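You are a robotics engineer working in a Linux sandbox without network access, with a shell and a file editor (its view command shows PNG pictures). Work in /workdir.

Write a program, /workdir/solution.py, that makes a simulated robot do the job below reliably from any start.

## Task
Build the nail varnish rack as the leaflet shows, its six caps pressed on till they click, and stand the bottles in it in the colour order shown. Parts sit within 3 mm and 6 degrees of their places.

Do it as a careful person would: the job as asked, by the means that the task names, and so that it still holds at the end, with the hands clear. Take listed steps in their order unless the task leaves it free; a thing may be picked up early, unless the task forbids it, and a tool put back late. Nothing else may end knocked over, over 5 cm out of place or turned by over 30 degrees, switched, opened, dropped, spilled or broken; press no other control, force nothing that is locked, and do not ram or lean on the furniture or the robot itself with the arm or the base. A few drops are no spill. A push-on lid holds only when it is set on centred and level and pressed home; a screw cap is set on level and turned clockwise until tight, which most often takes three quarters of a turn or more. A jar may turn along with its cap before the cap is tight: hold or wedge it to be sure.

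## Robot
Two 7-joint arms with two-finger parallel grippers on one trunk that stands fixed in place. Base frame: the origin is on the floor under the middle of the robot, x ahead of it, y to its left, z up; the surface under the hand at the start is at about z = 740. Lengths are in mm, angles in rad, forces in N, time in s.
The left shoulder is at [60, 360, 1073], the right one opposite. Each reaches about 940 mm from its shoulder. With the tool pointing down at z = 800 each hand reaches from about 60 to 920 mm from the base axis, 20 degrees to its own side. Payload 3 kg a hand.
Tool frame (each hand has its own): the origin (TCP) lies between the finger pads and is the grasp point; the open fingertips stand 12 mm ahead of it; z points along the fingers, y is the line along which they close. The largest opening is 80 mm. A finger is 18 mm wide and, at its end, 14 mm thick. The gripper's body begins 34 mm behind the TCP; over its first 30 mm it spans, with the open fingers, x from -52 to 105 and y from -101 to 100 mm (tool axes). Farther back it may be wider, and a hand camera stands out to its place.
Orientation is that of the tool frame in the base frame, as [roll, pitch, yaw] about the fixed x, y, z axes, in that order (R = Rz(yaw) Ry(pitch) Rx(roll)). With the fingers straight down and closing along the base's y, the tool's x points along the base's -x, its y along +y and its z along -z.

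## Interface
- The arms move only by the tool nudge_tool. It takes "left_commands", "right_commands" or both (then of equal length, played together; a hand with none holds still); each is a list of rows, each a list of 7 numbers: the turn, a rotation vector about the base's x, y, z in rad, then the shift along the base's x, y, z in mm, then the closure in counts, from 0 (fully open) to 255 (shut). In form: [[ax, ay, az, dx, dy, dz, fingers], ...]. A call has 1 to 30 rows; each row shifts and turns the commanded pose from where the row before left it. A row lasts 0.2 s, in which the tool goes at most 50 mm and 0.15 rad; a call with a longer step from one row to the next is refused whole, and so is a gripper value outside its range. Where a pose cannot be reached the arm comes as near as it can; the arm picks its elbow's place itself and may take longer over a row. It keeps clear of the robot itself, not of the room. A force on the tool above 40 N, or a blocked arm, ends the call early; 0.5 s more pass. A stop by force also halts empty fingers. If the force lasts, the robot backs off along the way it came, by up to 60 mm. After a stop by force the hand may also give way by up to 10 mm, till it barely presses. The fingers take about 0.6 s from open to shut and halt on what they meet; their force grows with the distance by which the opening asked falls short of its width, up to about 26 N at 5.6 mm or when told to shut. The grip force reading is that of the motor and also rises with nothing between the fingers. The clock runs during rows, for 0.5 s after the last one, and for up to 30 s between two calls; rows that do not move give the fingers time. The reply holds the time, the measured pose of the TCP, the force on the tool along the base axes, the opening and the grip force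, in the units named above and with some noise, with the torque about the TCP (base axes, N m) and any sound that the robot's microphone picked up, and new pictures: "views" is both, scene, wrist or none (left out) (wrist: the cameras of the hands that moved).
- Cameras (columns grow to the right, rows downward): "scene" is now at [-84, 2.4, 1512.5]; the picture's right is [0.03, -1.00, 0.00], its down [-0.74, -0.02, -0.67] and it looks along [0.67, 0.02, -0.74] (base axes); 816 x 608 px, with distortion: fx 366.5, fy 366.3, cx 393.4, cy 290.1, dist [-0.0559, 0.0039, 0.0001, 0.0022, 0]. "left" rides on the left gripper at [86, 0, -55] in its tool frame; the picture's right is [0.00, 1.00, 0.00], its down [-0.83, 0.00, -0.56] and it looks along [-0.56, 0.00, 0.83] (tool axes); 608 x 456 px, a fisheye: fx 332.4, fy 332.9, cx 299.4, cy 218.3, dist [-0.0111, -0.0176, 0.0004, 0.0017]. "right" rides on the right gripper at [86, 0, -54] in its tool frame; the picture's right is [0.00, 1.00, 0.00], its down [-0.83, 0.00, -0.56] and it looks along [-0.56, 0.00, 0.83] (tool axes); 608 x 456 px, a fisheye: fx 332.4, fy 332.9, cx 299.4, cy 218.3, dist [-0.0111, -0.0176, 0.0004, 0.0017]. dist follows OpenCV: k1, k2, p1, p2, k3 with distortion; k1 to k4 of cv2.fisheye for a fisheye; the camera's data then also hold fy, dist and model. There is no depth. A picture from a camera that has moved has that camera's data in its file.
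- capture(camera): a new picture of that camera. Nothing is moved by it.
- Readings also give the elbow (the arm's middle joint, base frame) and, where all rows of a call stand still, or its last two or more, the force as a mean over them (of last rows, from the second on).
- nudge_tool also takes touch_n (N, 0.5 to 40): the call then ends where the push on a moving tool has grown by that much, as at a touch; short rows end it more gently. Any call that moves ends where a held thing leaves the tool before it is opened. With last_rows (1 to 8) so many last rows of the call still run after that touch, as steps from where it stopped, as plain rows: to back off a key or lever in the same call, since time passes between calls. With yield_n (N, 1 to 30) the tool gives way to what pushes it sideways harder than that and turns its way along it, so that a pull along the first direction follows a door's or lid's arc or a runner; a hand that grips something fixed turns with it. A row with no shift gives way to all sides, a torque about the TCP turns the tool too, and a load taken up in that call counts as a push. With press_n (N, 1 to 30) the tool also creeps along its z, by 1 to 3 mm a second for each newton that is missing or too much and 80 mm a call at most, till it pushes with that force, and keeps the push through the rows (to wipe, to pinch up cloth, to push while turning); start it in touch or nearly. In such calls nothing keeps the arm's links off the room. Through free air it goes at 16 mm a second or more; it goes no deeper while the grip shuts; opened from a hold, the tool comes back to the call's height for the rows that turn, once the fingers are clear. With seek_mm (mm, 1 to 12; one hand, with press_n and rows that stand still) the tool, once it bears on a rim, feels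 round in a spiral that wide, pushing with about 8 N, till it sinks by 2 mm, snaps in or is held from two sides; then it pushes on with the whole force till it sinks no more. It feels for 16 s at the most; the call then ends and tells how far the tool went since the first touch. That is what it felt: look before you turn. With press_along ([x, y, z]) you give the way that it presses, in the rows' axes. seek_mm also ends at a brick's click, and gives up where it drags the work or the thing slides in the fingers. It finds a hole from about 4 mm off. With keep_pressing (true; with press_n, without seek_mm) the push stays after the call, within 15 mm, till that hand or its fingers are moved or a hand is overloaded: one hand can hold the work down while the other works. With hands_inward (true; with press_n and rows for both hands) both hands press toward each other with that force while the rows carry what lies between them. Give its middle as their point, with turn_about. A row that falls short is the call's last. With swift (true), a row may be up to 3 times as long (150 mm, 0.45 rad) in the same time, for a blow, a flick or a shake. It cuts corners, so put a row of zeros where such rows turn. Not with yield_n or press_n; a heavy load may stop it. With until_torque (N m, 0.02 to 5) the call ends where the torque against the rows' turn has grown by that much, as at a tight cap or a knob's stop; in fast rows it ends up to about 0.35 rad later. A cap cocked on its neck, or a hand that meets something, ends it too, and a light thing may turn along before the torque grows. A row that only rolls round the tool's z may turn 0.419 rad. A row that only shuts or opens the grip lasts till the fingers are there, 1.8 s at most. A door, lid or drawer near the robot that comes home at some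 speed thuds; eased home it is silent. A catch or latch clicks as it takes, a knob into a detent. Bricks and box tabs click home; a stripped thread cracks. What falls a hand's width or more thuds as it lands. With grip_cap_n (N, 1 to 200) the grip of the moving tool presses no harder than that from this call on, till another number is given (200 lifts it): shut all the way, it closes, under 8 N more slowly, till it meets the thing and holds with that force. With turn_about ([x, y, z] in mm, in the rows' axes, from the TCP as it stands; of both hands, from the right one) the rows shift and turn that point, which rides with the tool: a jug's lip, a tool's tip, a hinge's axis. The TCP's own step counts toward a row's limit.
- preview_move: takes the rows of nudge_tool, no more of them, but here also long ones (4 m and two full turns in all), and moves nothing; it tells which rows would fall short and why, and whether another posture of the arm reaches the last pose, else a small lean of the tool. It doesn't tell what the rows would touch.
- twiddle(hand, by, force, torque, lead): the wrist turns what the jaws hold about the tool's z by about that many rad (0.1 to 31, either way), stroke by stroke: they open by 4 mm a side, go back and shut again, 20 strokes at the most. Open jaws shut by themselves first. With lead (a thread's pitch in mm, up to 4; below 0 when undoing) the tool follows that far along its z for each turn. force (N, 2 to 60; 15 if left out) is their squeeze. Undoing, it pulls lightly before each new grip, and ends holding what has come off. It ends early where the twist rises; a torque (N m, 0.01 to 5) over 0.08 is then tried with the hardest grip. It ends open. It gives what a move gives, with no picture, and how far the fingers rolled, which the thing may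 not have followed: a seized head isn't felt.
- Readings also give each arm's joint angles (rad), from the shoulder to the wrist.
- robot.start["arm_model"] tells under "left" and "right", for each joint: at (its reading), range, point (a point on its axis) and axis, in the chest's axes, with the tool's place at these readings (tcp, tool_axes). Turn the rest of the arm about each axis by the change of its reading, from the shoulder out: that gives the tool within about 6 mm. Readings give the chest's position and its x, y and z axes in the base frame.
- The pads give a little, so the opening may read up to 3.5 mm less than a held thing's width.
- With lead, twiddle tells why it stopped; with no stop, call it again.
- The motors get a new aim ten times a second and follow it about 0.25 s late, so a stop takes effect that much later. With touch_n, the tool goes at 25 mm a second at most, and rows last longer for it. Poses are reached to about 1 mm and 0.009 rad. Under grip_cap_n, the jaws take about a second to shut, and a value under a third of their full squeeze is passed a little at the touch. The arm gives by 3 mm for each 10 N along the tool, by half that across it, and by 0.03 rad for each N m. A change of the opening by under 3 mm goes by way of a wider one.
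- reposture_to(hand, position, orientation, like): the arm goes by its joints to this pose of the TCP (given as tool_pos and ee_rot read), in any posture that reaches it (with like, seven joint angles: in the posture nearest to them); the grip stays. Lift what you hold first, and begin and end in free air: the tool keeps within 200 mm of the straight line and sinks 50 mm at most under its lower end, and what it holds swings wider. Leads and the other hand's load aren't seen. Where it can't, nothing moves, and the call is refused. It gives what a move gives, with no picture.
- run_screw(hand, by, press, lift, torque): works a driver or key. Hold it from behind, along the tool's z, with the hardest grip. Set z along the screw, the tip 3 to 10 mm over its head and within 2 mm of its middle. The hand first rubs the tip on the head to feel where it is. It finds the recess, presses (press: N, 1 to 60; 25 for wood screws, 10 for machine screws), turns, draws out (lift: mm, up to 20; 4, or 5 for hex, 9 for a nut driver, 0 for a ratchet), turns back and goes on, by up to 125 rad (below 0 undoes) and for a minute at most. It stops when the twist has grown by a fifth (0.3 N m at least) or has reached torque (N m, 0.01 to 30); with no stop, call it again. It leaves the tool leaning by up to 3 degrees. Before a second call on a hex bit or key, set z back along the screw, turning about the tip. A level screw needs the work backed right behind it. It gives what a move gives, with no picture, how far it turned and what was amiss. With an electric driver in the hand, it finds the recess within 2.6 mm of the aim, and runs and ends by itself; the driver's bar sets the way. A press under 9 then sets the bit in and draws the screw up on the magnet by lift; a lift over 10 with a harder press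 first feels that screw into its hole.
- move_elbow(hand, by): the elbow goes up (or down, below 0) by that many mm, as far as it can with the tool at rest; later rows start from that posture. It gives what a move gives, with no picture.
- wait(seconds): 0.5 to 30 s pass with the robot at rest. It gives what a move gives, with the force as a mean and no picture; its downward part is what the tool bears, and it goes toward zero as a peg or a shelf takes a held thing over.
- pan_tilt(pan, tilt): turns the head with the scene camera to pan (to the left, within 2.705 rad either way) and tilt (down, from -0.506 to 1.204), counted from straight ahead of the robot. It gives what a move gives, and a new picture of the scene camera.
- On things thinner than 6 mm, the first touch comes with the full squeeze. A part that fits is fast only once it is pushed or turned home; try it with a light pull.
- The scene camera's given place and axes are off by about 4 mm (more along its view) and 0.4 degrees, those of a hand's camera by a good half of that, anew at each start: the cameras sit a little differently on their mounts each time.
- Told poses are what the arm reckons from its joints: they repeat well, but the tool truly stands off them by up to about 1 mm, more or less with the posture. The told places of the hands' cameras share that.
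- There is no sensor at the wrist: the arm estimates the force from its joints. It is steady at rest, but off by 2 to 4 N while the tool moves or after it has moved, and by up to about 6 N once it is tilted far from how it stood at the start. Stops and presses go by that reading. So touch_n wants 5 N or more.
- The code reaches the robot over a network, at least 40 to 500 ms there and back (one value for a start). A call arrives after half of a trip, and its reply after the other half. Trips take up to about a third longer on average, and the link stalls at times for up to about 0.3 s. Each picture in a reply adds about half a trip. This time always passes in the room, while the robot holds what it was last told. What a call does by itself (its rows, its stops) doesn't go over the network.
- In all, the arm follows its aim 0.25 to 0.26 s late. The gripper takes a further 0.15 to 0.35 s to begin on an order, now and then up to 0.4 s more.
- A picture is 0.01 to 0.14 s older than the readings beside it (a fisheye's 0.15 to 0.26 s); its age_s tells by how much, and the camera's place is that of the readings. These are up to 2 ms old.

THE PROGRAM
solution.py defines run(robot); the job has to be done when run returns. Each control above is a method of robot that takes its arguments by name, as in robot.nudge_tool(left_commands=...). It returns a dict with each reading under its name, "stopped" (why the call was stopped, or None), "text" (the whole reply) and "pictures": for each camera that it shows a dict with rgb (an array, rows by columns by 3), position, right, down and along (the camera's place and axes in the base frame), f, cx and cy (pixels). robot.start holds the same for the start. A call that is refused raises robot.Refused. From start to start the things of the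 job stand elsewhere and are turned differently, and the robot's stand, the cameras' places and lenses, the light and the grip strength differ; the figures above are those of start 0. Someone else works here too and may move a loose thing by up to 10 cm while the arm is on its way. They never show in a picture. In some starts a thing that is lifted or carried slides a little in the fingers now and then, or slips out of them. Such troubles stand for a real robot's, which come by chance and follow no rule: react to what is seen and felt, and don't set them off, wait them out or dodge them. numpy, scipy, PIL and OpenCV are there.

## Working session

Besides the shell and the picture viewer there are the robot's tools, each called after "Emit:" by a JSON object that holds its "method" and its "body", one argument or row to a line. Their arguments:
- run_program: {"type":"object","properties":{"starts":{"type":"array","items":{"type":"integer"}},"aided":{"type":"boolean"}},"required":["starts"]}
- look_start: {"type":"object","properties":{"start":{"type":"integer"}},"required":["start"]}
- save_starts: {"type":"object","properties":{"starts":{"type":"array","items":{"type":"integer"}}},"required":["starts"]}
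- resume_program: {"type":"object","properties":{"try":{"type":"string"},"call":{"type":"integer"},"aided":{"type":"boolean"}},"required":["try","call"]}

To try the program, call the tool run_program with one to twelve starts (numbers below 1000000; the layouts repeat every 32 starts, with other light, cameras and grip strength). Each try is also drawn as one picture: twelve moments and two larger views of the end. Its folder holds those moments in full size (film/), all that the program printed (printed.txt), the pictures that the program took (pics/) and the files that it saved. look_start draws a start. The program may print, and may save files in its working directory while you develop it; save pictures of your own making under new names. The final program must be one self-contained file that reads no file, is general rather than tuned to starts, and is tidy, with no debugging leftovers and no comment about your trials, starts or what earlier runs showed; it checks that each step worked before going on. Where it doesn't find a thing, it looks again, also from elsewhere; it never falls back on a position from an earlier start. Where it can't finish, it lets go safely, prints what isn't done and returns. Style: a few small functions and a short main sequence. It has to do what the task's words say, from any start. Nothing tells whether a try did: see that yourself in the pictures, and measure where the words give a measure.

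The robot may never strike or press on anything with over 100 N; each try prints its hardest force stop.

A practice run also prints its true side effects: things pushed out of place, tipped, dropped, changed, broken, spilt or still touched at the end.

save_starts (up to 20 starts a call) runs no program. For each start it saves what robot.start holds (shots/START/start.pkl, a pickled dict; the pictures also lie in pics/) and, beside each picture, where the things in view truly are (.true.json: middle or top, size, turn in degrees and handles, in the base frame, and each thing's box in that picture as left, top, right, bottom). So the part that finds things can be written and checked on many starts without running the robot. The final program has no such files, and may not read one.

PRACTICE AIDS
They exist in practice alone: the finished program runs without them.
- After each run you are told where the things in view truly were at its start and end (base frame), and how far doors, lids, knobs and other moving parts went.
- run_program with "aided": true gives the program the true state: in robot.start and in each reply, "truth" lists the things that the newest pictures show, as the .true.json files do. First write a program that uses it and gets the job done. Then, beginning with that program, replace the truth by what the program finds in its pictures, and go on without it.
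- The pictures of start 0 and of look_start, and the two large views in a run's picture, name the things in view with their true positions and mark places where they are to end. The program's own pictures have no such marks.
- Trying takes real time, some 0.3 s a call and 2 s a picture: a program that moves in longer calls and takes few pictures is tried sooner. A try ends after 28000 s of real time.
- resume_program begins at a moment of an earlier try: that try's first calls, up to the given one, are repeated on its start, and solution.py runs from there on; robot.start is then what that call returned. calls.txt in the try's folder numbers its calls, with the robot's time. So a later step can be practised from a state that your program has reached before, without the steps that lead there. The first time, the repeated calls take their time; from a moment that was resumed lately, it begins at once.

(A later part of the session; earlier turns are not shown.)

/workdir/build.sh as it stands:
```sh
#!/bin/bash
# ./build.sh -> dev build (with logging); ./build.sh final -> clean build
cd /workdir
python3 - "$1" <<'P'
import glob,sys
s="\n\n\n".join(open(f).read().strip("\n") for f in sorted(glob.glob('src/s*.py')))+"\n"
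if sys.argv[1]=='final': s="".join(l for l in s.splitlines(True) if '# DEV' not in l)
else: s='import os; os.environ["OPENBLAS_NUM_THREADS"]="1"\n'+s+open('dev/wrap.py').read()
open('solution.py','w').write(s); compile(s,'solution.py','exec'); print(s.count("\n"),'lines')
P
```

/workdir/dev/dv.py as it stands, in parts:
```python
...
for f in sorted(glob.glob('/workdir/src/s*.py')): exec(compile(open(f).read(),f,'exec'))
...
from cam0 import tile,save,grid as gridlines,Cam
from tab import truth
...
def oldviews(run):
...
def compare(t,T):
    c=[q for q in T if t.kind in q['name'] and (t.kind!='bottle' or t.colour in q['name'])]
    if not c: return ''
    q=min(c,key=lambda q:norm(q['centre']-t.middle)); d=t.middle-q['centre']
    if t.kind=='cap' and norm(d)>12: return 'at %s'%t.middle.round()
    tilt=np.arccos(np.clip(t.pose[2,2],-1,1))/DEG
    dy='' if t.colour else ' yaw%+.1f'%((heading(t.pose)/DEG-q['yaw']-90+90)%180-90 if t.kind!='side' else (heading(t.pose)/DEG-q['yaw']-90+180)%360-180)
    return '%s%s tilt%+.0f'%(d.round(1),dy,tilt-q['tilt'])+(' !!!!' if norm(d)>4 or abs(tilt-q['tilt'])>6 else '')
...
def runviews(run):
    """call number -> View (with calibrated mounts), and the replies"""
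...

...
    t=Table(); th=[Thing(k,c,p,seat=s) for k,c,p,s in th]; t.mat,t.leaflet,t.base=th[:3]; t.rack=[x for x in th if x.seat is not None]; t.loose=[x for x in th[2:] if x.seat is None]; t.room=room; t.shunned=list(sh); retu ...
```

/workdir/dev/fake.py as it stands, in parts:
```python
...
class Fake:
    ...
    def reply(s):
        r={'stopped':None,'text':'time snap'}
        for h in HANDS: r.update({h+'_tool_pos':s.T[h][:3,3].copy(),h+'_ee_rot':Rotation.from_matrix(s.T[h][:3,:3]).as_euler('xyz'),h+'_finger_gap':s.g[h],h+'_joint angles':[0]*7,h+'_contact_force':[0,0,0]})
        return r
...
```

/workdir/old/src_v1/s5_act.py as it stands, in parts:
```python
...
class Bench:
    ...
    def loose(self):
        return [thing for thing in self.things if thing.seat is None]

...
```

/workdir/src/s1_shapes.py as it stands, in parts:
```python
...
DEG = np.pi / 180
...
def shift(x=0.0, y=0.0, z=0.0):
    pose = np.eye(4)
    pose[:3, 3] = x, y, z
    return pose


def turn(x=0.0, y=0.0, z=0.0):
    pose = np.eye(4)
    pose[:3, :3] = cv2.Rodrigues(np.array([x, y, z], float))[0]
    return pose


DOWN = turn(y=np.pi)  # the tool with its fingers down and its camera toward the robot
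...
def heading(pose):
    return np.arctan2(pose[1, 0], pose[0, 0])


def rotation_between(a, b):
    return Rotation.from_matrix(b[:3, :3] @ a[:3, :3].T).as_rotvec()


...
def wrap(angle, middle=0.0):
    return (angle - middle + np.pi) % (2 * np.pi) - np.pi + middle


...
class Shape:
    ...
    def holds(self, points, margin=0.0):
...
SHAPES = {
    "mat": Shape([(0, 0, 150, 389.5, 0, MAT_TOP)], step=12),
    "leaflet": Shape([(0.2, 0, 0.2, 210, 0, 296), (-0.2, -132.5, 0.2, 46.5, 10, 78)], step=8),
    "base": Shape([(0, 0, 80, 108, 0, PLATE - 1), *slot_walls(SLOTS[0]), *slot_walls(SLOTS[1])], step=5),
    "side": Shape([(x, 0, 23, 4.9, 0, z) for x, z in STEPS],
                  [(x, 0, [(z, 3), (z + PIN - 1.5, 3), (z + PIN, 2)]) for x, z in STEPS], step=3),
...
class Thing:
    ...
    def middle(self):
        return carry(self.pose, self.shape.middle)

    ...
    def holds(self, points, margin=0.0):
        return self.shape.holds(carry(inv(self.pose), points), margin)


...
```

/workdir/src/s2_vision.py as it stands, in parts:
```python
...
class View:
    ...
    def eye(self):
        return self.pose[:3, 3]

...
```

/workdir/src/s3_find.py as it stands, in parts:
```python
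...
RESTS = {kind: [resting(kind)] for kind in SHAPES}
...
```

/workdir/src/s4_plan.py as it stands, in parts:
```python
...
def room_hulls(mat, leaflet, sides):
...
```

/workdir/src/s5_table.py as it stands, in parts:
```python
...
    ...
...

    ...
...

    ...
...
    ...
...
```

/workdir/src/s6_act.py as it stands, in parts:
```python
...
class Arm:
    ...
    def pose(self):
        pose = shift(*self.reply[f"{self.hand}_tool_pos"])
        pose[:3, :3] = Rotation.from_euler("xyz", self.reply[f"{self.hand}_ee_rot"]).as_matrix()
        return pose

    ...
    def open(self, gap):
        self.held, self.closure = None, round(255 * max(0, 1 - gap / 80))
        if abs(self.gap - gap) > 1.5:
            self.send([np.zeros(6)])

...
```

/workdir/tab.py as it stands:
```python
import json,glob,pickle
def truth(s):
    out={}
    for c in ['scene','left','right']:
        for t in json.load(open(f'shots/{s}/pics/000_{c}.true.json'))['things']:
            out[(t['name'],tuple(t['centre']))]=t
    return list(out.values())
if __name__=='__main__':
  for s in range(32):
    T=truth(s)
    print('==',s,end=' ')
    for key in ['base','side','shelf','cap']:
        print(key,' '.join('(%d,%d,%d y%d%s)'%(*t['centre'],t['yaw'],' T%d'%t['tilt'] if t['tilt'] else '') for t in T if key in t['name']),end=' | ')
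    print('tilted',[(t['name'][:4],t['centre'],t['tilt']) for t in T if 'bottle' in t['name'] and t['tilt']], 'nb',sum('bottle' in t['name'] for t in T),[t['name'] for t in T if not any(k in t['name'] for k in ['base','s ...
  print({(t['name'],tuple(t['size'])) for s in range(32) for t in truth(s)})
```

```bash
    def taken(self, thing):
        return any(other.holds(thing.middle, -3 if other in self.floors else 5) or norm(other.middle - thing.middle) < 12
                   for other in self.known)

    def find(self, kind, colour):
        """The things of a kind, one by one, each fitted to the pictures."""
        for pose in self.guesses(kind, colour):
            thing = Thing(kind, colour, pose)
            if not self.taken(thing) and located([thing], self.views, self.known, self.floors[0]) and not self.taken(thing):
                self.claim([thing])
                yield thing

    def find_rack(self, rack):
        """Moves the base, with what is built on it, to where it is seen; tells whether it is."""
        guesses = [pose for _, pose in self.by_edges([part.at(part.seat) for part in rack], 4)]
        refit(rack, self.views, self.known, (3, 3, 3, 1, 1, 4), guesses=guesses)
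        if len(rack) == 1:
            rack[0].pose = rack[0].pose @ turn(z=np.pi * (rack[0].pose[0, 0] < 0))
        self.claim(rack)
        return located(rack, self.views, self.known, self.floors[0])


def find_mat(views):
    mat = Thing("mat", pose=np.eye(4))
    (_, pose), = Search(views, [], [], (350, -750), (1050, 750)).by_edges([mat], 1)
    mat.pose = pose @ turn(z=np.pi * (pose[0, 0] < 0))
    return mat if refit([mat], views, [], (4, 4, 0.02, 0.002, 0.002, 2)) > 0.25 else None


def find_leaflet(views, mat):
    """The leaflet leans behind the mat's left half."""
    leaflet = Thing("leaflet", pose=mat.pose @ shift(180, 350, 5) @ turn(y=0.5))
    refit([leaflet], best_views(views, [leaflet], [])[:3], [], (8, 12, 0.5, 0.1, 0.3, 2),
          guesses=[leaflet.pose @ shift(y=y) for y in range(-100, 100, 25) if y])
    return leaflet
P
python3 - <<'P'
s=open('/workdir/src/s4_plan.py').read()
s=s.replace('''PLAY = 12''','''PARKS = {hand: shift(380, SHOULDERS[hand][1], 1080) @ DOWN for hand in HANDS}
PLAY = 12''')
a=s.index("    balls = [flange + 55"); b=s.index("@functools.cache\ndef hand_points")
s=s[:a]+'''    balls = np.stack([flange + 55 * z, flange, wrist - 70 * axis, wrist, wrist + 70 * axis,
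                      wrist + 100 * to_elbow, wrist + 200 * to_elbow], 1)
    to_other_hand = norm(balls[..., :2] - PARKS[hand][:2, 3] * (1, -1), axis=-1).min(1)
    easy = -np.sign(shoulder[1]) * np.pi / 4
    roll = wrap(np.arctan2((x * axis).sum(1), -(x * link).sum(1)), easy)
    strains = np.array([ramp(stretch, 685, 714), ramp(stretch, 320, 300), ramp(square, 0.7, 0.3),
                        ramp(abs(roll - easy), 2.3, 2.65), ramp(to_other_hand, 330, 210)])
    return balls, roll, np.where(strains.max(0) < 1, 1.5 * strains.sum(0) + 0.03 * roll ** 2, np.inf)


'''+s[b:]
s=s.replace("np.ptp(ground(mat, around)","np.ptp(ground([mat], around)").replace("ground(mat, spot))","ground([mat], spot))")
s=s.replace('''    """The mat, the walls, the shirts, the leaflet on its stand and the low rails that the sides stand in."""
    walls = Shape([(670, 0, 300, 1500, 0, 900), (0, -945, 900, 300, 0, 900), (0, 950, 500, 300, 0, 60)], step=500)''',
'''    """The mat, the walls, the shirts, the table's edge, the leaflet and the low rails that the sides stand in."""
    walls = Shape([(670, 0, 300, 1500, 0, 900), (0, -945, 900, 300, 0, 900), (0, 950, 500, 300, 0, 60),
                   (-510, 0, 100, 900, 0, 8)], step=500)''')
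a=s.index("def grasps("); b=s.index("def levelled")
s=s[:a]+'''def grasps(points, width, tilts, aheads=(0,), turns=(np.eye(4),), play=PLAY, cost=0.0):
    """Tool poses in a thing's frame, each with the width between the jaws, their opening and a cost."""
    return [(shift(*point) @ turned @ DOWN @ turn(y=tilt * DEG) @ shift(z=-ahead), width, width + play,
             cost + 0.03 * norm(np.subtract(point, points[0])) + 0.04 * (ahead - aheads[0]) ** 2)
            for point, turned, ahead in itertools.product(points, turns, aheads) for tilt in {*tilts, *np.negative(tilts)}]


ACROSS, ENDWISE = (turn(z=np.pi / 2), turn(z=-np.pi / 2)), (turn(x=np.pi / 2), turn(x=-np.pi / 2))
GRASPS = {
    "side": grasps([(33, 0, 76)], 10, (0, 10, 20, 30), (4,), (np.eye(4), turn(z=np.pi)))
    + grasps([(46, 0, 68)], 46, (45, 50, 70, 90, 110), (9.5, 13, 16), ACROSS, play=6, cost=4),
    "shelf": grasps([(0, y, 6.5) for y in (0, -24, 24, -48, 48)], 44, (0, 10, 20, 30), (7.5, 10, 12), ACROSS[:1])
    + grasps([(0, 24, 8.5), (0, -24, 8.5)], 21, (0,), (9.5,), cost=2.5),
    "cap": grasps([(0, 0, 7)], 16, (0, 10, 20, 30, 40, 50, 60, 75, 90, 105, 120, 135, 150, 165, 180), (7, 9.5, 12, 13))
    + grasps([(0, 0, 7)], 16, (0, 90, 180), (15.5,), cost=4) + grasps([(0, 0, 7)], 14, (0,), (7, 11), ENDWISE, cost=1),
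    "bottle": grasps([(0, 0, 57)], 18, (0, 10, 20, 30, 45, 55, 70, 90), (0, 8))
    + grasps([(0, 0, 17)], 30, (75, 90, 105, 120, 130), (2, 7), cost=0.2) + grasps([(0, 0, 38)], 76, (0,), (2,), ENDWISE, play=4, cost=8),
}
SYMMETRY = {"side": 1, "shelf": 2, "cap": 24, "bottle": 24}


'''+s[b:]
s=s.replace("holds, widths, extras = (","holds, _, gaps, extras = (").replace('''        for width in set(widths):''','''        for gap in set(gaps):''').replace("(widths == width)","(gaps == gap)").replace("tools[usable], width + PLAY)","tools[usable], gap)")
s=s.replace('''    width: float
''','''    width: float
    gap: float
''')
s=s.replace('''def plan(terrain, thing, goals, relays=()):
    """The first pick and place of the easiest way to one of the goals, with changes of grip at relays."""''','''def plan(terrain, thing, goals, relays, shunned):
    """The first pick and place of the easiest way to one of the goals, with changes of grip at relays.
    Tool poses like the shunned ones cost more."""''').replace("for tool in thing.failed:","for tool in shunned:")
s=s.replace("GRASPS[thing.kind][index][1], grasp","*GRASPS[thing.kind][index][1:3], grasp")
s=s.replace('''rests = RESTS[kind][:1 if upright or kind == "side" else 2]''','''rests = RESTS[kind][:1 if upright else 3 if kind == "side" else 2]''')
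s=s.replace('''def sweep(''','''def site_cost(mat, base):
    """How ill the base stands for building on it: rocking on the mat's edge, or far from the shoulders."""
    seats = carry(base.pose, np.array([part.pose[:3, 3] for part in LEAFLET]))
    inside, outside = ((abs(carry(inv(mat.pose), points)) - mat.shape.high)[:, :2].max(1)
                       for points in (0.7 * seats + 0.3 * base.middle, base.points))
    reach = np.min([norm((seats - shoulder)[:, :2], axis=1) for shoulder in SHOULDERS.values()], axis=0).max()
    return 25 * ramp(max(-inside.max(), outside.min()), 15, -15) + 0.3 * max(reach - 800, 0)


def push_paths(mat, base, direction, distance):
    """The tool's paths for pushing the base along one of its axes with open fingers: along x at the plate's
    trailing edge, along y at the wall of the leading slot."""
    wall, lift = (79, 17) if direction[1] else (-80, 2)
    frame = shift(*base.middle[:2]) @ turn(z=heading(base.pose) + np.arctan2(direction[1], direction[0]))
    for aside, spin, tilt in itertools.product((0, 20, -20), (0, 180), (0, 15, -15, 30, -30)):
        tool = turn(z=spin * DEG) @ DOWN @ turn(y=tilt * DEG)
        tips = carry(tool, np.array(list(itertools.product((-9, 9), (-54, 54), (-2, 12.2)))))
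        spots = [frame @ shift(wall - 12 - tips[:, 0].max() + ahead, aside) for ahead in range(0, distance + 11, 10)]
        yield np.array([shift(z=ground([mat], carry(spot, tips[:, None] + 15 * RING)).max() + lift - tips[:, 2].min()) @ spot @ tool
                        for spot in spots])


def sweep(''')
open('/workdir/src/s4_plan.py','w').write(s)
P
git mv src/s5_act.py 2>/dev/null; rm src/s5_act.py
cat > src/s5_table.py <<'P'
# ---------------------------------------------------------------- what is known about the table

class Trouble(Exception):
    """A step didn't work."""


class Table:
    def __init__(self):
        self.mat = self.leaflet = None
        self.base = Thing("base", pose=np.eye(4), seat=np.eye(4))
        self.rack, self.loose, self.room = [self.base], [], []
        self.shunned = []  # tool poses at which something went wrong

    @property
    def known(self):
        return [self.mat, self.leaflet, *self.rack, *self.loose]

    def to_do(self):
        return [part for part in LEAFLET if all(apart(part.pose, thing.seat)[0] > 1 for thing in self.rack)]

    def missing(self):
        wanted, found = (collections.Counter((thing.kind, thing.colour) for thing in things) for things in (self.to_do(), self.loose))
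        return wanted - found

    def built(self, parts=LEAFLET):
        return [part.at(self.base.pose @ part.pose) for part in parts]

    def terrain(self, without=(), extra=()):
        return Terrain(self.room + world_hulls([thing for thing in (*self.rack, *self.loose, *extra) if thing not in without]))

    def update(self, views):
        """Keeps what the pictures show to be still where it was, and searches them for the rest."""
        if not self.leaflet:
            self.mat = find_mat(views) or self.mat
            if not self.mat:
                raise Trouble("the mat isn't in sight")
            self.leaflet = find_leaflet(views, self.mat)
        area = self.mat.pose[:2, 3] + np.array([(-420, -640), (350, 630)])
        if not (located(self.rack, views, self.known, self.mat)
                or Search(views, [self.mat, self.leaflet], [self.mat], *area).find_rack(self.rack)):
            raise Trouble("the rack's base isn't in sight")
        self.rack = [thing for thing in self.rack if thing is self.base or not self.unseated(thing, views)]
        self.loose = [thing for thing in self.loose if located([thing], views, self.known, self.mat)]
        for floors in ([self.mat], [self.mat, *(thing for thing in self.rack if not thing.colour)]):
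            if self.missing():
                self.gather(Search(views, self.known, floors, *area))
        if not self.room and ("side", "") not in self.missing():
            self.room = room_hulls(self.mat, self.leaflet, [thing for thing in self.loose if thing.kind == "side"])

    def unseated(self, thing, views):
        others = [other for other in self.known if other is not thing]
        views = best_views(views, [thing], others)
        return views and fit([thing], views, others, (1, 1, 1, 1, 1, 1))[1] < 0.25

    def gather(self, search):
        for thing in self.built(self.to_do()[:1]):  # the next part may have slid into its place
            if self.missing()[thing.kind, thing.colour] and located([thing], search.views, self.known, self.mat) and not search.taken(thing):
                self.loose.append(thing)
                search.claim([thing])
        for (kind, colour), count in sorted(self.missing().items(), key=lambda item: -SHAPES[item[0][0]].radius):
            self.loose += itertools.islice(search.find(kind, colour), count)

    def spots(self, thing, keep_free=()):
        radius = {"shelf": 100, "side": 70, "bottle": 40, "cap": 15}[thing.kind]
        return list(self.terrain([thing], [*self.built(), *keep_free]).free_spots(self.mat, radius, 3))

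    def way(self, things, goals, without=()):
        """Of some things, the one that gets to a goal most easily and its next transfer; or None."""
        ways = []
        for direct in (True, False):
            if not any(transfer.cost < 2 * HANDLING for _, transfer in ways):
                for thing in things:
                    relays = [] if direct else relay_poses(thing.kind, self.spots(thing), thing.pose[2, 2] > 0.8)
                    transfer = plan(self.terrain([thing, *without]), thing, goals, relays, self.shunned)
                    ways += [(thing, transfer)] if transfer else []
        return min(ways, key=lambda way: way[1].cost, default=None)

    def way_aside(self, thing, keep_free=()):
        return self.way([thing], relay_poses(thing.kind, self.spots(thing, [thing.at(thing.pose), *keep_free]), True))

    def way_to_unblock(self, thing, goals, keep_free=()):
        """The transfer that takes a neighbour away which keeps a thing from its goals; or None."""
        crowded = np.vstack([thing.points, goals[0][:3, 3]])
        near = sorted((other for other in self.loose if other is not thing), key=lambda other: norm(crowded - other.middle, axis=1).min())
        needed = next((count for count in range(1, 6) if self.way([thing], goals, near[:count])), 0)
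        return next(filter(None, (self.way_aside(other, keep_free) for other in near[:needed][::-1] + near[needed:2 * needed])), None)

    def hemmed_in(self):
        """The things that the hands would hardly get at beside the rack when their turn comes."""
        for thing in self.loose:
            last = max(index for index, part in enumerate(LEAFLET) if str(part) == str(thing))
            now, then = (grasp_costs(self.terrain(self.loose, parts), thing.kind, levelled(thing))[0].min()
                         for parts in ([], self.built(LEAFLET[:last])))
            if then > now + 2.5 and thing.kind != "side":
                yield thing

    def best_push(self):
        """Where the bare base stands ill: the hand and the tool's path that push it to a better site, and the lane
        that has to be free for that. Else None."""
        best, least = None, site_cost(self.mat, self.base) - HANDLING
        movable = [thing for thing in self.loose if thing.kind != "side"]
        fixed = self.terrain([self.base, *movable])
        for direction in np.array([(1, 0), (-1, 0), (0, 1), (0, -1)]):
            for distance in range(20, 300, 20):
                base = self.base.at(settled(self.mat, self.base.at(self.base.pose @ shift(*direction * distance))))
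                if fixed.headroom(base.points * (1, 1, 0) + (TABLE_Z + MAT_TOP + 1) * UP)[1] < 0:
                    break
                cost = site_cost(self.mat, base) + distance / 50
                if cost < least:
                    lane = Thing("lane", pose=base.pose @ shift(*-direction * distance / 2),
                                 shape=Shape([(0, 0, *120 + abs(direction) * distance / 2, -10, 120)], step=500))
                    cost += HANDLING * sum(lane.holds(thing.points).any() for thing in movable)
                    for hand, path in itertools.product(HANDS, push_paths(self.mat, self.base, direction, distance)):
                        total = cost + fixed.cost(hand, path, 80).max() if cost < least else np.inf
                        if total < least - 0.05:
                            best, least = (hand, path, lane), total
        return best
P
cat > src/s6_act.py <<'P'
# ---------------------------------------------------------------- moving

class Arm:
    def __init__(self, robot, hand):
        self.robot, self.hand, self.reply = robot, hand, robot.start
        self.mount, self.closure = None, 0
        self.held, self.hold, self.width = None, None, 0  # a thing, its pose in the tool frame and its width

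    @property
    def pose(self):
        pose = shift(*self.reply[f"{self.hand}_tool_pos"])
        pose[:3, :3] = Rotation.from_euler("xyz", self.reply[f"{self.hand}_ee_rot"]).as_matrix()
        return pose

    @property
    def gap(self):
        return self.reply[f"{self.hand}_finger_gap"]

    def send(self, steps, **options):
        """Plays steps (turn and shift); tells whether they all ran."""
        rows = [[*map(float, step), self.closure] for step in steps]
        for first in range(0, len(rows), 30):
            self.reply = self.robot.nudge_tool(**{f"{self.hand}_commands": rows[first:first + 30]}, **options)
            if self.held:
                self.held.pose = self.pose @ self.hold
                if self.gap < 0.6 * self.width:
                    thing, self.held = self.held, None
                    raise Trouble(f"the {thing} slipped out of the fingers")
            if self.reply["stopped"]:
                return False
        return True

    def move(self, *corners, step=45, **options):
        """Goes through poses, slowly on the way down. The arm sets its aim in whole millimetres."""
        steps, here = [], self.pose
        for corner in corners:
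            way = (corner - here)[:3, 3]
            pace = min(step, 25) if -way[2] > norm(way[:2]) else step
            for pose in sweep(self.hand, here, shift(*way.round() - way) @ corner, pace):
                steps.append(np.r_[rotation_between(here, pose), (pose - here)[:3, 3]])
                here = pose
            steps += [np.zeros(6)] * int(norm(way) > 12)
        return self.send(steps, **options)

    def go(self, *corners, step=45):
        goal = corners[-1]
        for way in (corners, [goal]):
            if not self.move(*way, step=step):
                raise Trouble(f"the {self.hand} arm was stopped: {self.reply['stopped']}")
            if apart(self.pose, goal)[0] < 1.5:
                break
        if apart(self.pose, goal).max() > 5:
            raise Trouble(f"the {self.hand} arm fell short")

    def feel(self, pose, force=7):
        """Creeps toward a pose till something is touched; tells how far short it stopped."""
        self.move(pose, step=3, touch_n=force)
        return apart(self.pose, pose)[0]

    def open(self, gap):
        self.held, self.closure = None, round(255 * max(0, 1 - gap / 80))
        if abs(self.gap - gap) > 1.5:
            self.send([np.zeros(6)])

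    def rise(self, height, step=8):
        self.move(shift(z=height) @ self.pose, step=step)

    def let_go(self, play=PLAY):
        self.open(self.gap + play)
        self.rise(60, 15)

    def lower(self, target, deeper):
        """Lowers the held thing straight onto its target; tells how far above it the thing stopped."""
        way = (target - self.held.pose)[:3, 3]
        if abs(way[:2]).max() > 0.55:
            self.move(shift(*way[:2]) @ self.pose)
        self.feel(shift(z=way[2] - deeper) @ self.pose, 6)
        return self.held.pose[2, 3] - target[2, 3]

    def click(self):
        """Presses the held cap down till it is heard to snap."""
        for _ in range(10):
            if "snap" in self.reply["text"]:
                return
            if self.reply[f"{self.hand}_contact_force"][2] > 24:
                break
            self.send([(0, 0, 0, 0, 0, -2)])
        raise Trouble("the cap didn't click")

    def straighten(self):
        """Brings the elbow of the parked arm back to the top, where it has wandered."""
        if abs(self.reply[f"{self.hand}_joint angles"][2]) > 0.5:
            with contextlib.suppress(self.robot.Refused):
                self.reply = self.robot.reposture_to(hand=self.hand, position=PARKS[self.hand][:3, 3].tolist(),
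                                                     orientation=[np.pi, 0, np.pi], like=[0, -0.7, 0, 2.7, 0, 1.15, 0])

    def look(self):
        picture = self.robot.capture(camera=self.hand)["pictures"][self.hand]
        hand = Thing("hand", pose=self.pose, shape=hand_shape(round(self.gap)))
        return View(picture, self.pose @ (MOUNT if self.mount is None else self.mount), hand)


# ---------------------------------------------------------------- the job

DEPTHS = {"side": SLOT_TOP - PLATE, "shelf": PIN, "cap": PIN - SHELF_TOP, "bottle": SHELF_TOP - WELL_FLOOR}  # of the joints
TOURS = (((-250, 380, 15, 0), (-250, 130, 15, 0), (28, 130, 0, 0), (28, 380, 0, 0)),  # ahead of the mat's middle, aside, tilt, yaw
         ((-230, 260, 30, 0), (-110, 20, 10, 0), (90, 60, -10, -90), (120, 270, -5, -90), (60, 330, 0, 90), (-120, 330, 0, 90)))
SLIDES = [shift(x, 0, z) for x, z in ((7, 0), (-7, 0), (0, 7), (0, 14))] + [turn(y=tilt * DEG) for tilt in (-30, -15, 15, 30)]


class Builder:
    def __init__(self, robot):
        self.robot, self.table = robot, Table()
        self.arms = {hand: Arm(robot, hand) for hand in HANDS}

    # ---- getting about

    def fly(self, arm, goal):
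        load = carry(inv(arm.pose), arm.held.points) if arm.held else np.zeros((0, 3))
        arm.go(*route(self.table.terrain([arm.held]), arm.hand, arm.pose, goal, arm.gap, load), step=35 if arm.held else 48)

    def park(self, but=None):
        for hand, arm in self.arms.items():
            if arm is not but and apart(arm.pose, PARKS[hand])[0] > 20:
                self.fly(arm, PARKS[hand])
                arm.straighten()

    def travel(self, arm, goal):
        self.park(but=arm)
        self.fly(arm, goal)

    # ---- looking

    def tour(self, arm, lookouts):
        """Pictures of the table from those of the lookouts that the hand reaches."""
        side, views = np.sign(SHOULDERS[arm.hand][1]), []
        middle = self.table.mat.pose[:2, 3] if self.table.mat else (650, 0)
        for x, y, tilt, yaw in lookouts:
            pose = shift(*middle) @ shift(x, side * y, TABLE_Z + 250) @ turn(y=tilt * DEG) @ turn(z=side * yaw * DEG) @ DOWN
            if np.isfinite(posture(arm.hand, pose[None])[2]):
                self.travel(arm, pose)
                arm.open(80)
                views.append(arm.look())
        if arm.mount is None:
            arm.mount = camera_mount(views)
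            for view in views:
                view.pose = view.hand.pose @ arm.mount
        return views

    def survey(self):
        """Looks the table over, from further places too where something is missing."""
        views = []
        if not self.table.mat:
            self.park()
            self.table.mat = find_mat([View(self.robot.capture(camera="scene")["pictures"]["scene"])])
        for lookouts in TOURS:
            if not views or self.table.missing():
                views += [view for arm in self.arms.values() for view in self.tour(arm, lookouts)]
                self.table.update(views)

    def examine(self, arm, thing):
        """Finds a thing's exact pose from close by."""
        table = self.table
        thing.views = [arm.look(), *thing.views[:2]]
        refit([thing], thing.views, table.known, slack(table.mat, thing))
        if thing.kind == "cap":
            refit([thing], thing.views[:1], table.known, (2, 2, 0.3, 12, 12, 12), guesses=thing.pose @ CAP_TUMBLES)
        if refit([thing], thing.views[:1], table.known, (2, 2, 0.1, 0.05, 0.05, 2)) < 0.38:
            raise Trouble(f"the {thing} isn't where it was")

    def check_hold(self, arm, view):
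        """Finds how the held thing sits in the fingers."""
        thing = arm.held
        guesses = {"cap": thing.pose @ CAP_TUMBLES, "shelf": [thing.pose @ shift(y=y) for y in range(-96, 97, 12)]}.get(thing.kind, [])
        share = refit([thing], [view], self.table.known, (2, 0.2, 2, 0.5, 4, 0.5), arm.pose, [*arm.pose @ SLIDES @ arm.hold, *guesses])
        if share < 0.35:
            raise Trouble(f"the {thing} has shifted in the fingers")
        arm.hold = inv(arm.pose) @ thing.pose

    def check_seat(self, arm, thing, seat):
        """Makes sure that a part sits in its place, and counts it to the rack."""
        table, views, pitch = self.table, [arm.look()], 2 * np.pi / SYMMETRY[thing.kind]
        seat = seat @ turn(z=pitch * round(heading(inv(table.base.pose @ seat) @ thing.pose) / pitch))
        thing.pose = table.base.pose @ seat
        refit([thing, *table.rack], views, table.known, (1.5, 1.5, 0.3, 0.02, 0.02, 1))
        if refit([thing], views, table.known, (1, 1, 1, 1, 1, 1)) < 0.3 or (apart(thing.pose, table.base.pose @ seat) > (3, 6)).any():
            raise Trouble(f"the {thing} doesn't sit right")
        thing.seat, thing.pose = seat, table.base.pose @ seat
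        table.loose.remove(thing)
        table.rack.append(thing)

    # ---- handling

    @contextlib.contextmanager
    def trying(self, tool):
        """Shuns a tool pose from now on if there is trouble in the block."""
        self.table.shunned.append(tool)
        yield
        self.table.shunned.pop()

    def pick(self, arm, thing, transfer):
        """Takes hold of a thing; tells whether the grasp still suited it after a closer look."""
        planned = thing.pose @ transfer.grasp
        height = max(55, 15 - self.table.terrain().hand_room(arm.hand, planned[None], 80)[2, 0])
        with self.trying(planned):
            self.travel(arm, shift(z=height) @ planned)
            arm.open(80)
            self.examine(arm, thing)
            tool = thing.pose @ transfer.grasp
            if apart(planned, tool)[1] > 6 or self.table.terrain([thing]).hand_room(arm.hand, tool[None], transfer.gap)[0, 0] < -1:
                return False
            arm.open(transfer.gap)
            arm.go(shift(z=height) @ tool)
            if arm.feel(tool) > 3:
                raise Trouble(f"the fingers met something on the way to the {thing}")
            arm.open(0)
            if not -3.5 < arm.gap - transfer.width < 2.5:
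                raise Trouble(f"the fingers missed the {thing}")
        miss = inv(arm.pose) @ tool
        arm.hold = shift(miss[0, 3], 0, miss[2, 3]) @ turn(y=miss[0, 2]) @ inv(transfer.grasp)
        arm.held, arm.width, thing.views = thing, transfer.width, []
        arm.rise(15)
        return True

    def aim(self, arm, target, height, on_rack):
        """Brings the held thing over its target, going by pictures of both; gives the target as it was seen."""
        table, thing, seat = self.table, arm.held, inv(self.table.base.pose) @ target
        self.travel(arm, shift(z=height) @ target @ inv(arm.hold))
        for _ in range(4):
            view = arm.look()
            self.check_hold(arm, view)
            if on_rack:
                if refit(table.rack, [view], table.known, (2, 2, 0.3, 0.02, 0.02, 1), shift(*target[:3, 3])) < 0.33:
                    raise Trouble("the rack isn't where it was")
                target = table.base.pose @ seat
            tool, before = target @ inv(arm.hold), thing.pose
            if table.terrain([thing]).hand_room(arm.hand, tool[None], arm.gap)[0, 0] < -3:
                raise Trouble(f"the {thing} can't be set down as it is held")
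            arm.go(shift(z=height) @ tool)
            if apart(before, thing.pose).max() < 4:
                break
        return target

    def insert(self, arm, target):
        """Sets the held part into its joint, feeling around for it where it lands on the rim."""
        thing, seat = arm.held, inv(self.table.base.pose) @ target
        for aside in ((0, 0), (0, 0), (1, 0), (-1, 0), (0, 1), (0, -1)):
            target = self.aim(arm, self.table.base.pose @ seat, DEPTHS[thing.kind] + 15, True)
            if arm.lower(target @ shift(*aside), 1.5) < 4.5:
                return arm.click() if thing.kind == "cap" else None
            arm.rise(15)
        raise Trouble(f"the {thing} won't go in")

    def transfer(self, thing, transfer, seat=None):
        """One pick and place, onto the table or, if it ends the thing's way there, into a seat on the rack."""
        arm, seating = self.arms[transfer.hand], seat is not None and transfer.final
        if not self.pick(arm, thing, transfer):
            return
        with self.trying(transfer.target @ transfer.grasp):
            if seating:
                self.insert(arm, transfer.target)
            else:
                arm.lower(self.aim(arm, transfer.target, 20, False), 0.5)
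        arm.let_go(transfer.gap - transfer.width + 1)
        if seating:
            self.check_seat(arm, thing, seat)
        else:
            thing.pose = settled(self.table.mat, thing)
            self.examine(arm, thing)

    def push(self, arm, path):
        """Pushes the base along a path."""
        base = self.table.base
        self.travel(arm, shift(z=40) @ path[0])
        arm.open(80)
        if arm.feel(path[0]) > 3 or not arm.move(*path[1:], step=5, touch_n=20):
            raise Trouble("the base is stuck")
        base.pose = shift(*(path[-1] - path[1])[:2, 3]) @ base.pose
        arm.move(path[-2], step=5)
        arm.let_go()

    def put_down(self, arm):
        """Puts the held thing on a free spot."""
        thing = arm.held
        arm.rise(15)
        rest = shift(*-thing.middle[:2], -ground([self.table.mat], thing.middle)) @ settled(self.table.mat, thing)
        tools = np.array([spot @ turn(z=angle * DEG) @ rest @ inv(arm.hold) for spot in self.table.spots(thing) for angle in range(0, 360, 30)])
        tool = tools[np.argmin(self.table.terrain([thing]).cost(arm.hand, shift(z=10) @ tools, arm.gap + PLAY))]
        self.travel(arm, shift(z=30) @ tool)
        arm.feel(shift(z=-10) @ tool, 6)

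    def free_hands(self):
        for arm in self.arms.values():
            if arm.held:
                self.put_down(arm)
            if arm.pose[2, 3] < TABLE_Z + 220:
                arm.let_go()

    # ---- deciding

    def site_base(self):
        """Pushes the bare base to where it stands firm and within easy reach, clearing its way first."""
        table = self.table
        for _ in range(12):
            push = len(table.rack) == 1 and table.best_push()
            if not push:
                return
            hand, path, lane = push
            in_the_way = [thing for thing in table.loose if thing.kind != "side" and (
                lane.holds(thing.points).any() or Terrain(world_hulls([thing])).hand_room(hand, path, 80)[1].min() < 0)]
            if not in_the_way:
                self.push(self.arms[hand], path)
                self.survey()
            elif way := next(filter(None, (table.way_aside(thing, [lane]) for thing in in_the_way)), None):
                self.transfer(*way)
            else:
                return

    def make_room(self):
        for thing in list(self.table.hemmed_in()):
            if way := self.table.way_aside(thing):
                self.transfer(*way)

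    def fit_part(self, part):
        """Brings a part into its place, with as many changes of grip and neighbours moved as that takes."""
        table = self.table
        for _ in range(12):
            things, goals = [thing for thing in table.loose if str(thing) == str(part)], [table.base.pose @ part.pose]
            if not things:
                raise Trouble(f"no {part} is in sight")
            way = table.way(things, goals)
            if way:
                self.transfer(*way, part.pose)
            elif way := table.way_to_unblock(things[0], goals):
                self.transfer(*way)
            if part not in table.to_do():
                return
            if not way:
                break
        raise Trouble(f"there is no way to fit the {part}")

    def build(self):
        """Looks the table over and does what is left to do; tells whether nothing was."""
        self.free_hands()
        self.survey()
        parts = self.table.to_do()
        self.site_base()
        self.make_room()
        for part in parts:
            self.fit_part(part)
        return not parts


def run(robot):
    builder = Builder(robot)
    for step, attempts in ((builder.build, 14), (builder.free_hands, 1), (builder.park, 1)):
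        for _ in range(attempts):
            try:
                if step():
                    break
            except (Trouble, robot.Refused) as trouble:
                print(f"Trouble: {trouble}.")
    left = builder.table.to_do()
    print("Not fitted: " + ", ".join(map(str, left)) if left else "The rack is built and filled.")
P
sed -i 's/^import copy$/import contextlib\nimport copy/' src/s1_shapes.py
```

```text
(no output)
```

```bash
cd /workdir && wc -l src/* && cat > dev/wrap.py <<'P'


# ================= dev harness
import pickle as _pk, sys as _sys, time as _time, traceback as _tb
np.set_printoptions(precision=1, suppress=True, linewidth=200)
_LOG = []; _REC = []; _run = run; _BENCH = []; _STATES = {}
def _vec(T): return np.r_[T[:3, 3], Rotation.from_matrix(T[:3, :3]).as_rotvec() / DEG]
def _f(a): return "[" + " ".join("%.1f" % x for x in a) + "]"
def _log(*a): _LOG.append("%d " % len(_REC) + " ".join(map(str, a)))
_print = print
def print(*a): _log("PRINT", *a); _print("call", len(_REC), *a)
_refit = refit
def _truth():
    for _, _, r in _REC[::-1][:1]:
        t = r.get("truth")
        if t: return t["things"] if isinstance(t, dict) else t
    return []
def _err(t):
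    c = [q for q in _truth() if t.kind in q["name"] and (t.kind != "bottle" or t.colour in q["name"])]
    if not c: return ""
    q = min(c, key=lambda q: norm(q["centre"] - t.middle))
    if t.kind == "cap" and norm(q["centre"] - t.middle) > 25: return ""
    return "ERR %s T%.0f%s" % (_f(t.middle - q["centre"]), q["tilt"], "" if t.colour else " yaw %+.1f" % ((heading(t.pose) / DEG - q["yaw"]) % 180 - 90))
def _tilt(t): return np.arccos(np.clip(t.pose[2, 2], -1, 1)) / DEG
def refit(things, views, others, spread, frame=None, guesses=()):
    t = things[0]; before = t.pose; m0 = t.middle; share = t.share = _refit(things, views, others, spread, frame, guesses)
    who = _sys._getframe(1).f_code.co_name
    if who not in ("located", "find_leaflet"):
        R = frame[:3, :3] if frame is not None else np.eye(3)
        _log("  fit", who, t, len(things), "share %.2f" % share, _f((t.middle - m0) @ R), _f(rotation_between(before, t.pose) @ R / DEG), "at", _f(t.pose[:3, 3]), "T%.0f" % _tilt(t), _err(t))
    return share
def _trace(cls, name, before=None, after=None):
    old = getattr(cls, name)
    def new(self, *a, **k):
        if before: _log(name, before(self, *a, **k))
        r = old(self, *a, **k)
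        if after: _log("  " + name, after(self, r, *a, **k))
        return r
    setattr(cls, name, new)
def _tool(T): return "%s tilt %.0f yaw %.0f" % (_f(T[:3, 3]), np.arcsin(-T[2, 0]) / DEG, heading(T @ DOWN) / DEG)
def _things(ts): return "; ".join("%s %s%s %.2f" % (t.colour or t.kind, ",".join("%.0f" % x for x in t.middle), " T%.0f" % _tilt(t) if _tilt(t) > 1.5 else "", getattr(t, "share", 0)) for t in ts)
def _snap(t):
    if t.leaflet: _STATES[len(_REC)] = ([(x.kind, x.colour, x.pose, x.seat) for x in t.known], t.room, list(t.shunned))
    return ""
_trace(Builder, "transfer", lambda s, t, tr, seat=None: _snap(s.table) + "%s %s %s cost %.1f w%d %s -> %s" % (t, tr.hand, "SEAT" if seat is not None and tr.final else "relay" if seat is not None else "aside", tr.cost, tr.width, _tool(t.pose @ tr.grasp), _tool(tr.target @ tr.grasp)))
_trace(Builder, "push", lambda s, arm, path: "%s %s -> %s" % (arm.hand, _tool(path[0]), _tool(path[-1])))
_trace(Arm, "lower", None, lambda arm, r, target, *a: "short %.1f off %s F %s gap %.1f" % (r, _f((arm.held.pose - target)[:2, 3]), _f(arm.reply[arm.hand + "_contact_force"]), arm.gap))
_trace(Builder, "build", lambda s: _BENCH.append(s) or "")
_trace(Table, "update", lambda s, v: _snap(s) + "%d views" % len(v), lambda s, r, *a: "rack %d missing %s: " % (len(s.rack), list(s.missing().elements())) + _things([s.base] + s.loose))
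_HOOK = []
class _Robot:
    def __init__(self, robot): self.r = robot; self.start = robot.start; self.Refused = robot.Refused
    def __getattr__(self, name):
        def call(**k):
            r = getattr(self.r, name)(**k)
            _REC.append((name, k, {**r, "pictures": {c: {**p, "rgb": None} for c, p in (r.get("pictures") or {}).items()}}))
            odd = [l[:150] for l in r["text"].split("\n") if not l.startswith(("left_", "right_", "chest", "head", "time", "left joints", "right joints")) and l.strip()]
            odd = ["touch" if "changed by as much as was asked" in l else l for l in odd]
            if odd and name != "capture": _log("    >", *odd)
            return r
        return call
def run(robot):
    t0 = _time.time()
    try: _run(_Robot(robot))
    except Exception: print(_tb.format_exc()[-900:])
    if getattr(robot, "replay", 0) != 1:
        _snap(_BENCH[0].table)
        _pk.dump(({**robot.start, "pictures": {}}, _REC), open("rec.pkl", "wb")); open("log.txt", "w").write("\n".join(_LOG) + "\n"); _pk.dump(_STATES, open("states.pkl", "wb"))
    _print("real %.0f" % (_time.time() - t0), "cpu %.0f" % _time.process_time())
P
./build.sh && python3 - <<'P'
s=open('/workdir/dev/dv.py').read()
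s=s.replace("from cam0 import","exec(compile(open('/workdir/dev/wrap.py').read(),'/workdir/dev/wrap.py','exec')); print=_print\nfrom cam0 import")
s+='''
def loadtable(run,call):
    S=pickle.load(open(f'/workdir/runs/{run}/states.pkl','rb')); th,room,sh=S[max(n for n in S if n<=call)]
    return maketable(th,room,sh)
def maketable(th,room,sh=()):
    t=Table(); th=[Thing(k,c,p,seat=s) for k,c,p,s in th]; t.mat,t.leaflet,t.base=th[:3]; t.rack=[x for x in th if x.seat is not None]; t.loose=[x for x in th[2:] if x.seat is None]; t.room=room; t.shunned=list(sh); return t
'''
open('/workdir/dev/dv.py','w').write(s)
P
mkdir -p tables; cat > dev/first.py <<'P'
# first survey on saved pictures
exec(open('dev/dv.py').read())
for run in sys.argv[1:]:
    views=oldviews(run) if run<'009' else [v for n,v in runviews(run)[0].items() if v.hand][:8]
    n=int(run.split('start')[1]); T=truth(n%32); t=Table(); t0=time.time(); t.update(views)
    print(run,'%.0fs'%(time.time()-t0),'missing',list(t.missing().elements()),'leaflet',(t.leaflet.pose-t.mat.pose)[:2,3].round(),' '.join('%s %.2f%s'%(x.colour or x.kind,x.share,' '+compare(x,T) if '!!' in compare(x,T) else '') for x in t.known[1:]))
    pickle.dump(([(x.kind,x.colour,x.pose,x.seat) for x in t.known],t.room),open(f'tables/{n%32}.pkl','wb'))
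P
(python3 dev/first.py 008_start33 008_start38 008_start40 008_start42 008_start45 008_start50 > /tmp/o1 2>&1 &  python3 dev/first.py 008_start55 008_start57 010_start70 010_start74 010_start84 010_start87 > /tmp/o2 2>&1; wait); cat /tmp/o1 /tmp/o2
```

```text
  220 src/s1_shapes.py
  222 src/s2_vision.py
  183 src/s3_find.py
  237 src/s4_plan.py
  117 src/s5_table.py
  364 src/s6_act.py
 1343 total
1421 lines
008_start33 45s missing [] leaflet [172. 325.] leaflet 0.57 base 0.53 shelf 0.72 shelf 0.65 shelf 0.81 side 0.56 side 0.60 red 0.56 orange 0.48 yellow 0.61 green 0.62 teal 0.64 blue 0.75 purple 0.59 pink 0.77 white 0.57 gold 0.58 gold 0.43 gold 0.61 gold 0.70 gold 0.63 gold 0.63
008_start38 32s missing [] leaflet [178. 323.] leaflet 0.55 base 0.62 shelf 0.65 shelf 0.54 shelf 0.65 side 0.62 side 0.59 red 0.70 orange 0.65 yellow 0.58 green 0.75 teal 0.68 blue 0.83 purple 0.65 pink 0.63 white 0.71 gold 0.57 gold 0.59 gold 0.54 gold 0.62 gold 0.52 [ 4.   2.3 -4. ] tilt-8 !!!! gold 0.58
008_start40 30s missing [] leaflet [185. 317.] leaflet 0.60 base 0.57 shelf 0.69 shelf 0.62 shelf 0.61 side 0.56 side 0.61 red 0.72 orange 0.78 yellow 0.60 green 0.84 teal 0.61 blue 0.68 purple 0.53 pink 0.62 white 0.61 gold 0.59 gold 0.61 gold 0.46 gold 0.52 gold 0.53 gold 0.58
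008_start42 24s missing [] leaflet [181. 271.] leaflet 0.66 base 0.68 shelf 0.80 shelf 0.83 shelf 0.67 side 0.63 side 0.58 red 0.79 orange 0.82 yellow 0.71 green 0.79 teal 0.63 blue 0.82 purple 0.58 pink 0.71 white 0.60 gold 0.65 gold 0.59 gold 0.72 gold 0.57 gold 0.71 gold 0.53 [ 1.2 -2.2 -0.7] tilt-79 !!!!
008_start45 29s missing [] leaflet [169. 349.] leaflet 0.56 base 0.61 shelf 0.66 shelf 0.70 shelf 0.65 side 0.55 side 0.57 red 0.67 orange 0.67 yellow 0.69 green 0.61 teal 0.67 blue 0.89 purple 0.65 pink 0.57 white 0.59 gold 0.63 gold 0.57 gold 0.60 gold 0.63 gold 0.72 gold 0.72
008_start50 27s missing [] leaflet [174. 379.] leaflet 0.64 base 0.65 shelf 0.61 shelf 0.69 shelf 0.81 side 0.61 side 0.65 red 0.66 orange 0.73 yellow 0.75 green 0.78 teal 0.79 blue 0.70 purple 0.70 pink 0.68 white 0.61 gold 0.53 gold 0.52 gold 0.76 gold 0.63 gold 0.70 gold 0.73
008_start55 47s missing [] leaflet [186. 358.] leaflet 0.59 base 0.55 shelf 0.75 shelf 0.66 shelf 0.58 side 0.56 side 0.59 red 0.59 orange 0.66 yellow 0.59 green 0.64 teal 0.87 blue 0.60 purple 0.54 pink 0.55 [-2.7 -3.  -0.6] tilt+0 !!!! white 0.53 gold 0.52 gold 0.55 gold 0.55 gold 0.58 gold 0.57 gold 0.54
008_start57 32s missing [] leaflet [173. 330.] leaflet 0.56 base 0.54 shelf 0.60 shelf 0.68 shelf 0.75 side 0.61 side 0.57 red 0.79 orange 0.81 yellow 0.68 green 0.69 teal 0.78 blue 0.68 purple 0.66 pink 0.69 white 0.67 gold 0.48 gold 0.58 gold 0.65 gold 0.57 gold 0.60 gold 0.58
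010_start70 26s missing [] leaflet [179. 324.] leaflet 0.68 base 0.58 shelf 0.82 shelf 0.66 shelf 0.57 side 0.71 side 0.71 red 0.62 orange 0.74 yellow 0.76 green 0.75 teal 0.67 blue 0.84 purple 0.71 pink 0.71 white 0.56 gold 0.75 gold 0.55 gold 0.63 [-1.1  1.1 -2.3] tilt+24 !!!! gold 0.75 gold 0.78 gold 0.69
010_start74 29s missing [] leaflet [182. 270.] leaflet 0.68 base 0.69 shelf 0.78 shelf 0.76 shelf 0.82 side 0.58 side 0.65 red 0.79 orange 0.80 yellow 0.83 green 0.77 teal 0.71 blue 0.82 purple 0.67 pink 0.78 white 0.69 gold 0.62 gold 0.63 gold 0.66 gold 0.71 gold 0.57 [ 1.3 -1.1 -0.6] tilt-77 !!!! gold 0.72
010_start84 30s missing [] leaflet [181. 305.] leaflet 0.70 base 0.67 shelf 0.78 shelf 0.78 shelf 0.75 side 0.69 side 0.74 red 0.73 orange 0.73 yellow 0.77 green 0.68 teal 0.88 blue 0.78 purple 0.74 pink 0.81 white 0.72 gold 0.64 gold 0.70 gold 0.62 gold 0.64 gold 0.59 gold 0.73
010_start87 28s missing [] leaflet [185. 356.] leaflet 0.74 base 0.74 shelf 0.90 shelf 0.88 shelf 0.78 side 0.63 side 0.65 red 0.72 orange 0.72 yellow 0.68 green 0.74 teal 0.83 blue 0.82 purple 0.73 pink 0.76 white 0.72 gold 0.67 gold 0.66 gold 0.68 gold 0.71 gold 0.74 gold 0.78
```

```bash
cd /workdir && (python3 -m cProfile -s cumtime dev/first.py 008_start38 | head -42 | cut -c1-150 | tail -n +8) & cd /workdir; cat > dev/push.py <<'P'
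exec(open('dev/dv.py').read())
def truthtable(n):
    T=truth(n); t=Table(); 
    for q in T:
        kind=next(k for k in SHAPES if k in q['name']); col=q['name'].split()[0] if kind in('cap','bottle') else ''
        rest=RESTS[kind][1 if q['tilt']>45 else 0]
        x=Thing(kind,col,shift(*q['centre'][:2],q['foot_top_z'][0])@turn(z=(q['yaw']+90)*DEG)@rest)
        if kind=='base': t.base.pose=x.pose@turn(z=np.pi*(x.pose[0,0]<0))
        else: t.loose.append(x)
    sides=[x for x in t.loose if x.kind=='side']; s=max(sides,key=lambda x:x.pose[1,3])
    t.mat=Thing('mat',pose=shift(*s.pose[:2,3]+(-21.5,148),740)); t.leaflet=Thing('leaflet',pose=t.mat.pose@shift(180,330,5)@turn(y=.5)); t.room=room_hulls(t.mat,t.leaflet,sides)
    return t
if __name__=='__main__':
  for n in range(32):
    t=truthtable(n); t0=time.time(); c=site_cost(t.mat,t.base); p=t.best_push()
    if c>0: print(n,t.base.middle.round(),'cost %.1f'%c,'%.0fs'%(time.time()-t0),p and (p[0],_tool(p[1][0]),_tool(p[1][-1]),[str(x) for x in t.loose if p[2].holds(x.points).any()]))
P
python3 dev/push.py; wait
```

```text
3 [521. -27. 757.] cost 25.0 1s ('right', '[432.7 -76.0 754.2] tilt 0 yaw 29', '[511.4 -32.3 760.2] tilt 0 yaw 29', ['shelf'])
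8 [ 472. -102.  751.] cost 25.0 0s ('right', '[572.0 -116.1 760.2] tilt 0 yaw -8', '[482.9 -103.5 754.2] tilt 0 yaw -8', [])
16 [783.  60. 757.] cost 13.1 1s None
17 [520. -55. 757.] cost 25.0 0s ('right', '[465.5 -63.6 771.1] tilt -15 yaw 9', '[317.4 -87.1 771.1] tilt -15 yaw 9', [])
18 [598. -63. 757.] cost 2.1 0s None
19 [756. -51. 757.] cost 18.1 0s ('left', '[698.7 -41.9 775.2] tilt 0 yaw -9', '[609.8 -27.8 775.2] tilt 0 yaw -9', ['side', 'pink bottle'])
24 [828.  36. 751.] cost 61.2 1s ('left', '[770.3 39.0 777.1] tilt 15 yaw -3', '[620.5 46.9 777.1] tilt 15 yaw -3', ['side', 'purple bottle'])
25 [853. -11. 751.] cost 68.7 1s ('left', '[796.3 12.0 777.1] tilt 15 yaw -3', '[606.6 21.9 777.1] tilt 15 yaw -3', ['side', 'green bottle', 'shelf'])
29 [464. -10. 751.] cost 25.0 0s ('left', '[406.7 -19.1 769.2] tilt 0 yaw 9', '[317.8 -33.2 769.2] tilt 0 yaw 9', [])
        1    0.000    0.000   35.530   35.530 first.py:1(<module>)
        1    0.000    0.000   32.250   32.250 wrap.py:34(new)
        1    0.003    0.003   32.248   32.248 s5_table.py:31(update)
        1    0.000    0.000   26.727   26.727 s5_table.py:55(gather)
       32    0.001    0.000   26.508    0.828 s3_find.py:153(find)
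       95    0.127    0.001   15.068    0.159 s2_vision.py:155(fit)
       12    0.001    0.000   13.396    1.116 s3_find.py:144(guesses)
       41    0.001    0.000   12.486    0.305 wrap.py:25(refit)
       41    0.005    0.000   12.484    0.304 s2_vision.py:185(refit)
       31    0.000    0.000   11.942    0.385 s3_find.py:58(located)
      395    0.687    0.002   11.664    0.030 s3_find.py:102(peaks)
     2053   10.030    0.005   10.030    0.005 {filter2D}
     1281    0.008    0.000    8.696    0.007 s2_vision.py:163(<genexpr>)
      996    1.074    0.001    8.688    0.009 s2_vision.py:112(edge_profiles)
       19    0.005    0.000    8.197    0.431 s3_find.py:132(by_colours)
        6    0.001    0.000    7.564    1.261 s3_find.py:120(by_edges)
     1208    0.065    0.000    5.775    0.005 s2_vision.py:52(outline)
      190    3.330    0.018    4.666    0.025 s2_vision.py:130(likeliest_move)
       81    1.482    0.018    4.063    0.050 s3_find.py:85(chart)
     1208    0.250    0.000    4.036    0.003 s2_vision.py:44(hidden)
   402610    3.474    0.000    3.474    0.000 {method 'reduce' of 'numpy.ufunc' objects}
        1    0.000    0.000    2.677    2.677 s3_find.py:161(find_rack)
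        1    0.000    0.000    2.667    2.667 <string>:19(oldviews)
        2    0.001    0.000    2.643    1.321 s2_vision.py:215(camera_mount)
    12670    0.656    0.000    2.381    0.000 s1_shapes.py:127(crossed)
      192    0.124    0.001    2.099    0.011 s2_vision.py:78(free_of)
    50403    0.711    0.000    1.935    0.000 _linalg.py:2623(norm)
       21    0.023    0.001    1.803    0.086 s3_find.py:81(claim)
      152    0.834    0.005    1.705    0.011 s2_vision.py:64(likeness)
        1    0.002    0.002    1.677    1.677 s3_find.py:171(find_mat)
   167521    0.073    0.000    1.511    0.000 {method 'max' of 'numpy.ndarray' objects}
       56    0.004    0.000    1.473    0.026 __init__.py:1(<module>)
     1710    1.321    0.001    1.442    0.001 s2_vision.py:145(nearest_edges)
   167521    0.046    0.000    1.438    0.000 _methods.py:41(_amax)
     4313    0.062    0.000    1.422    0.000 s2_vision.py:103(sample)
```

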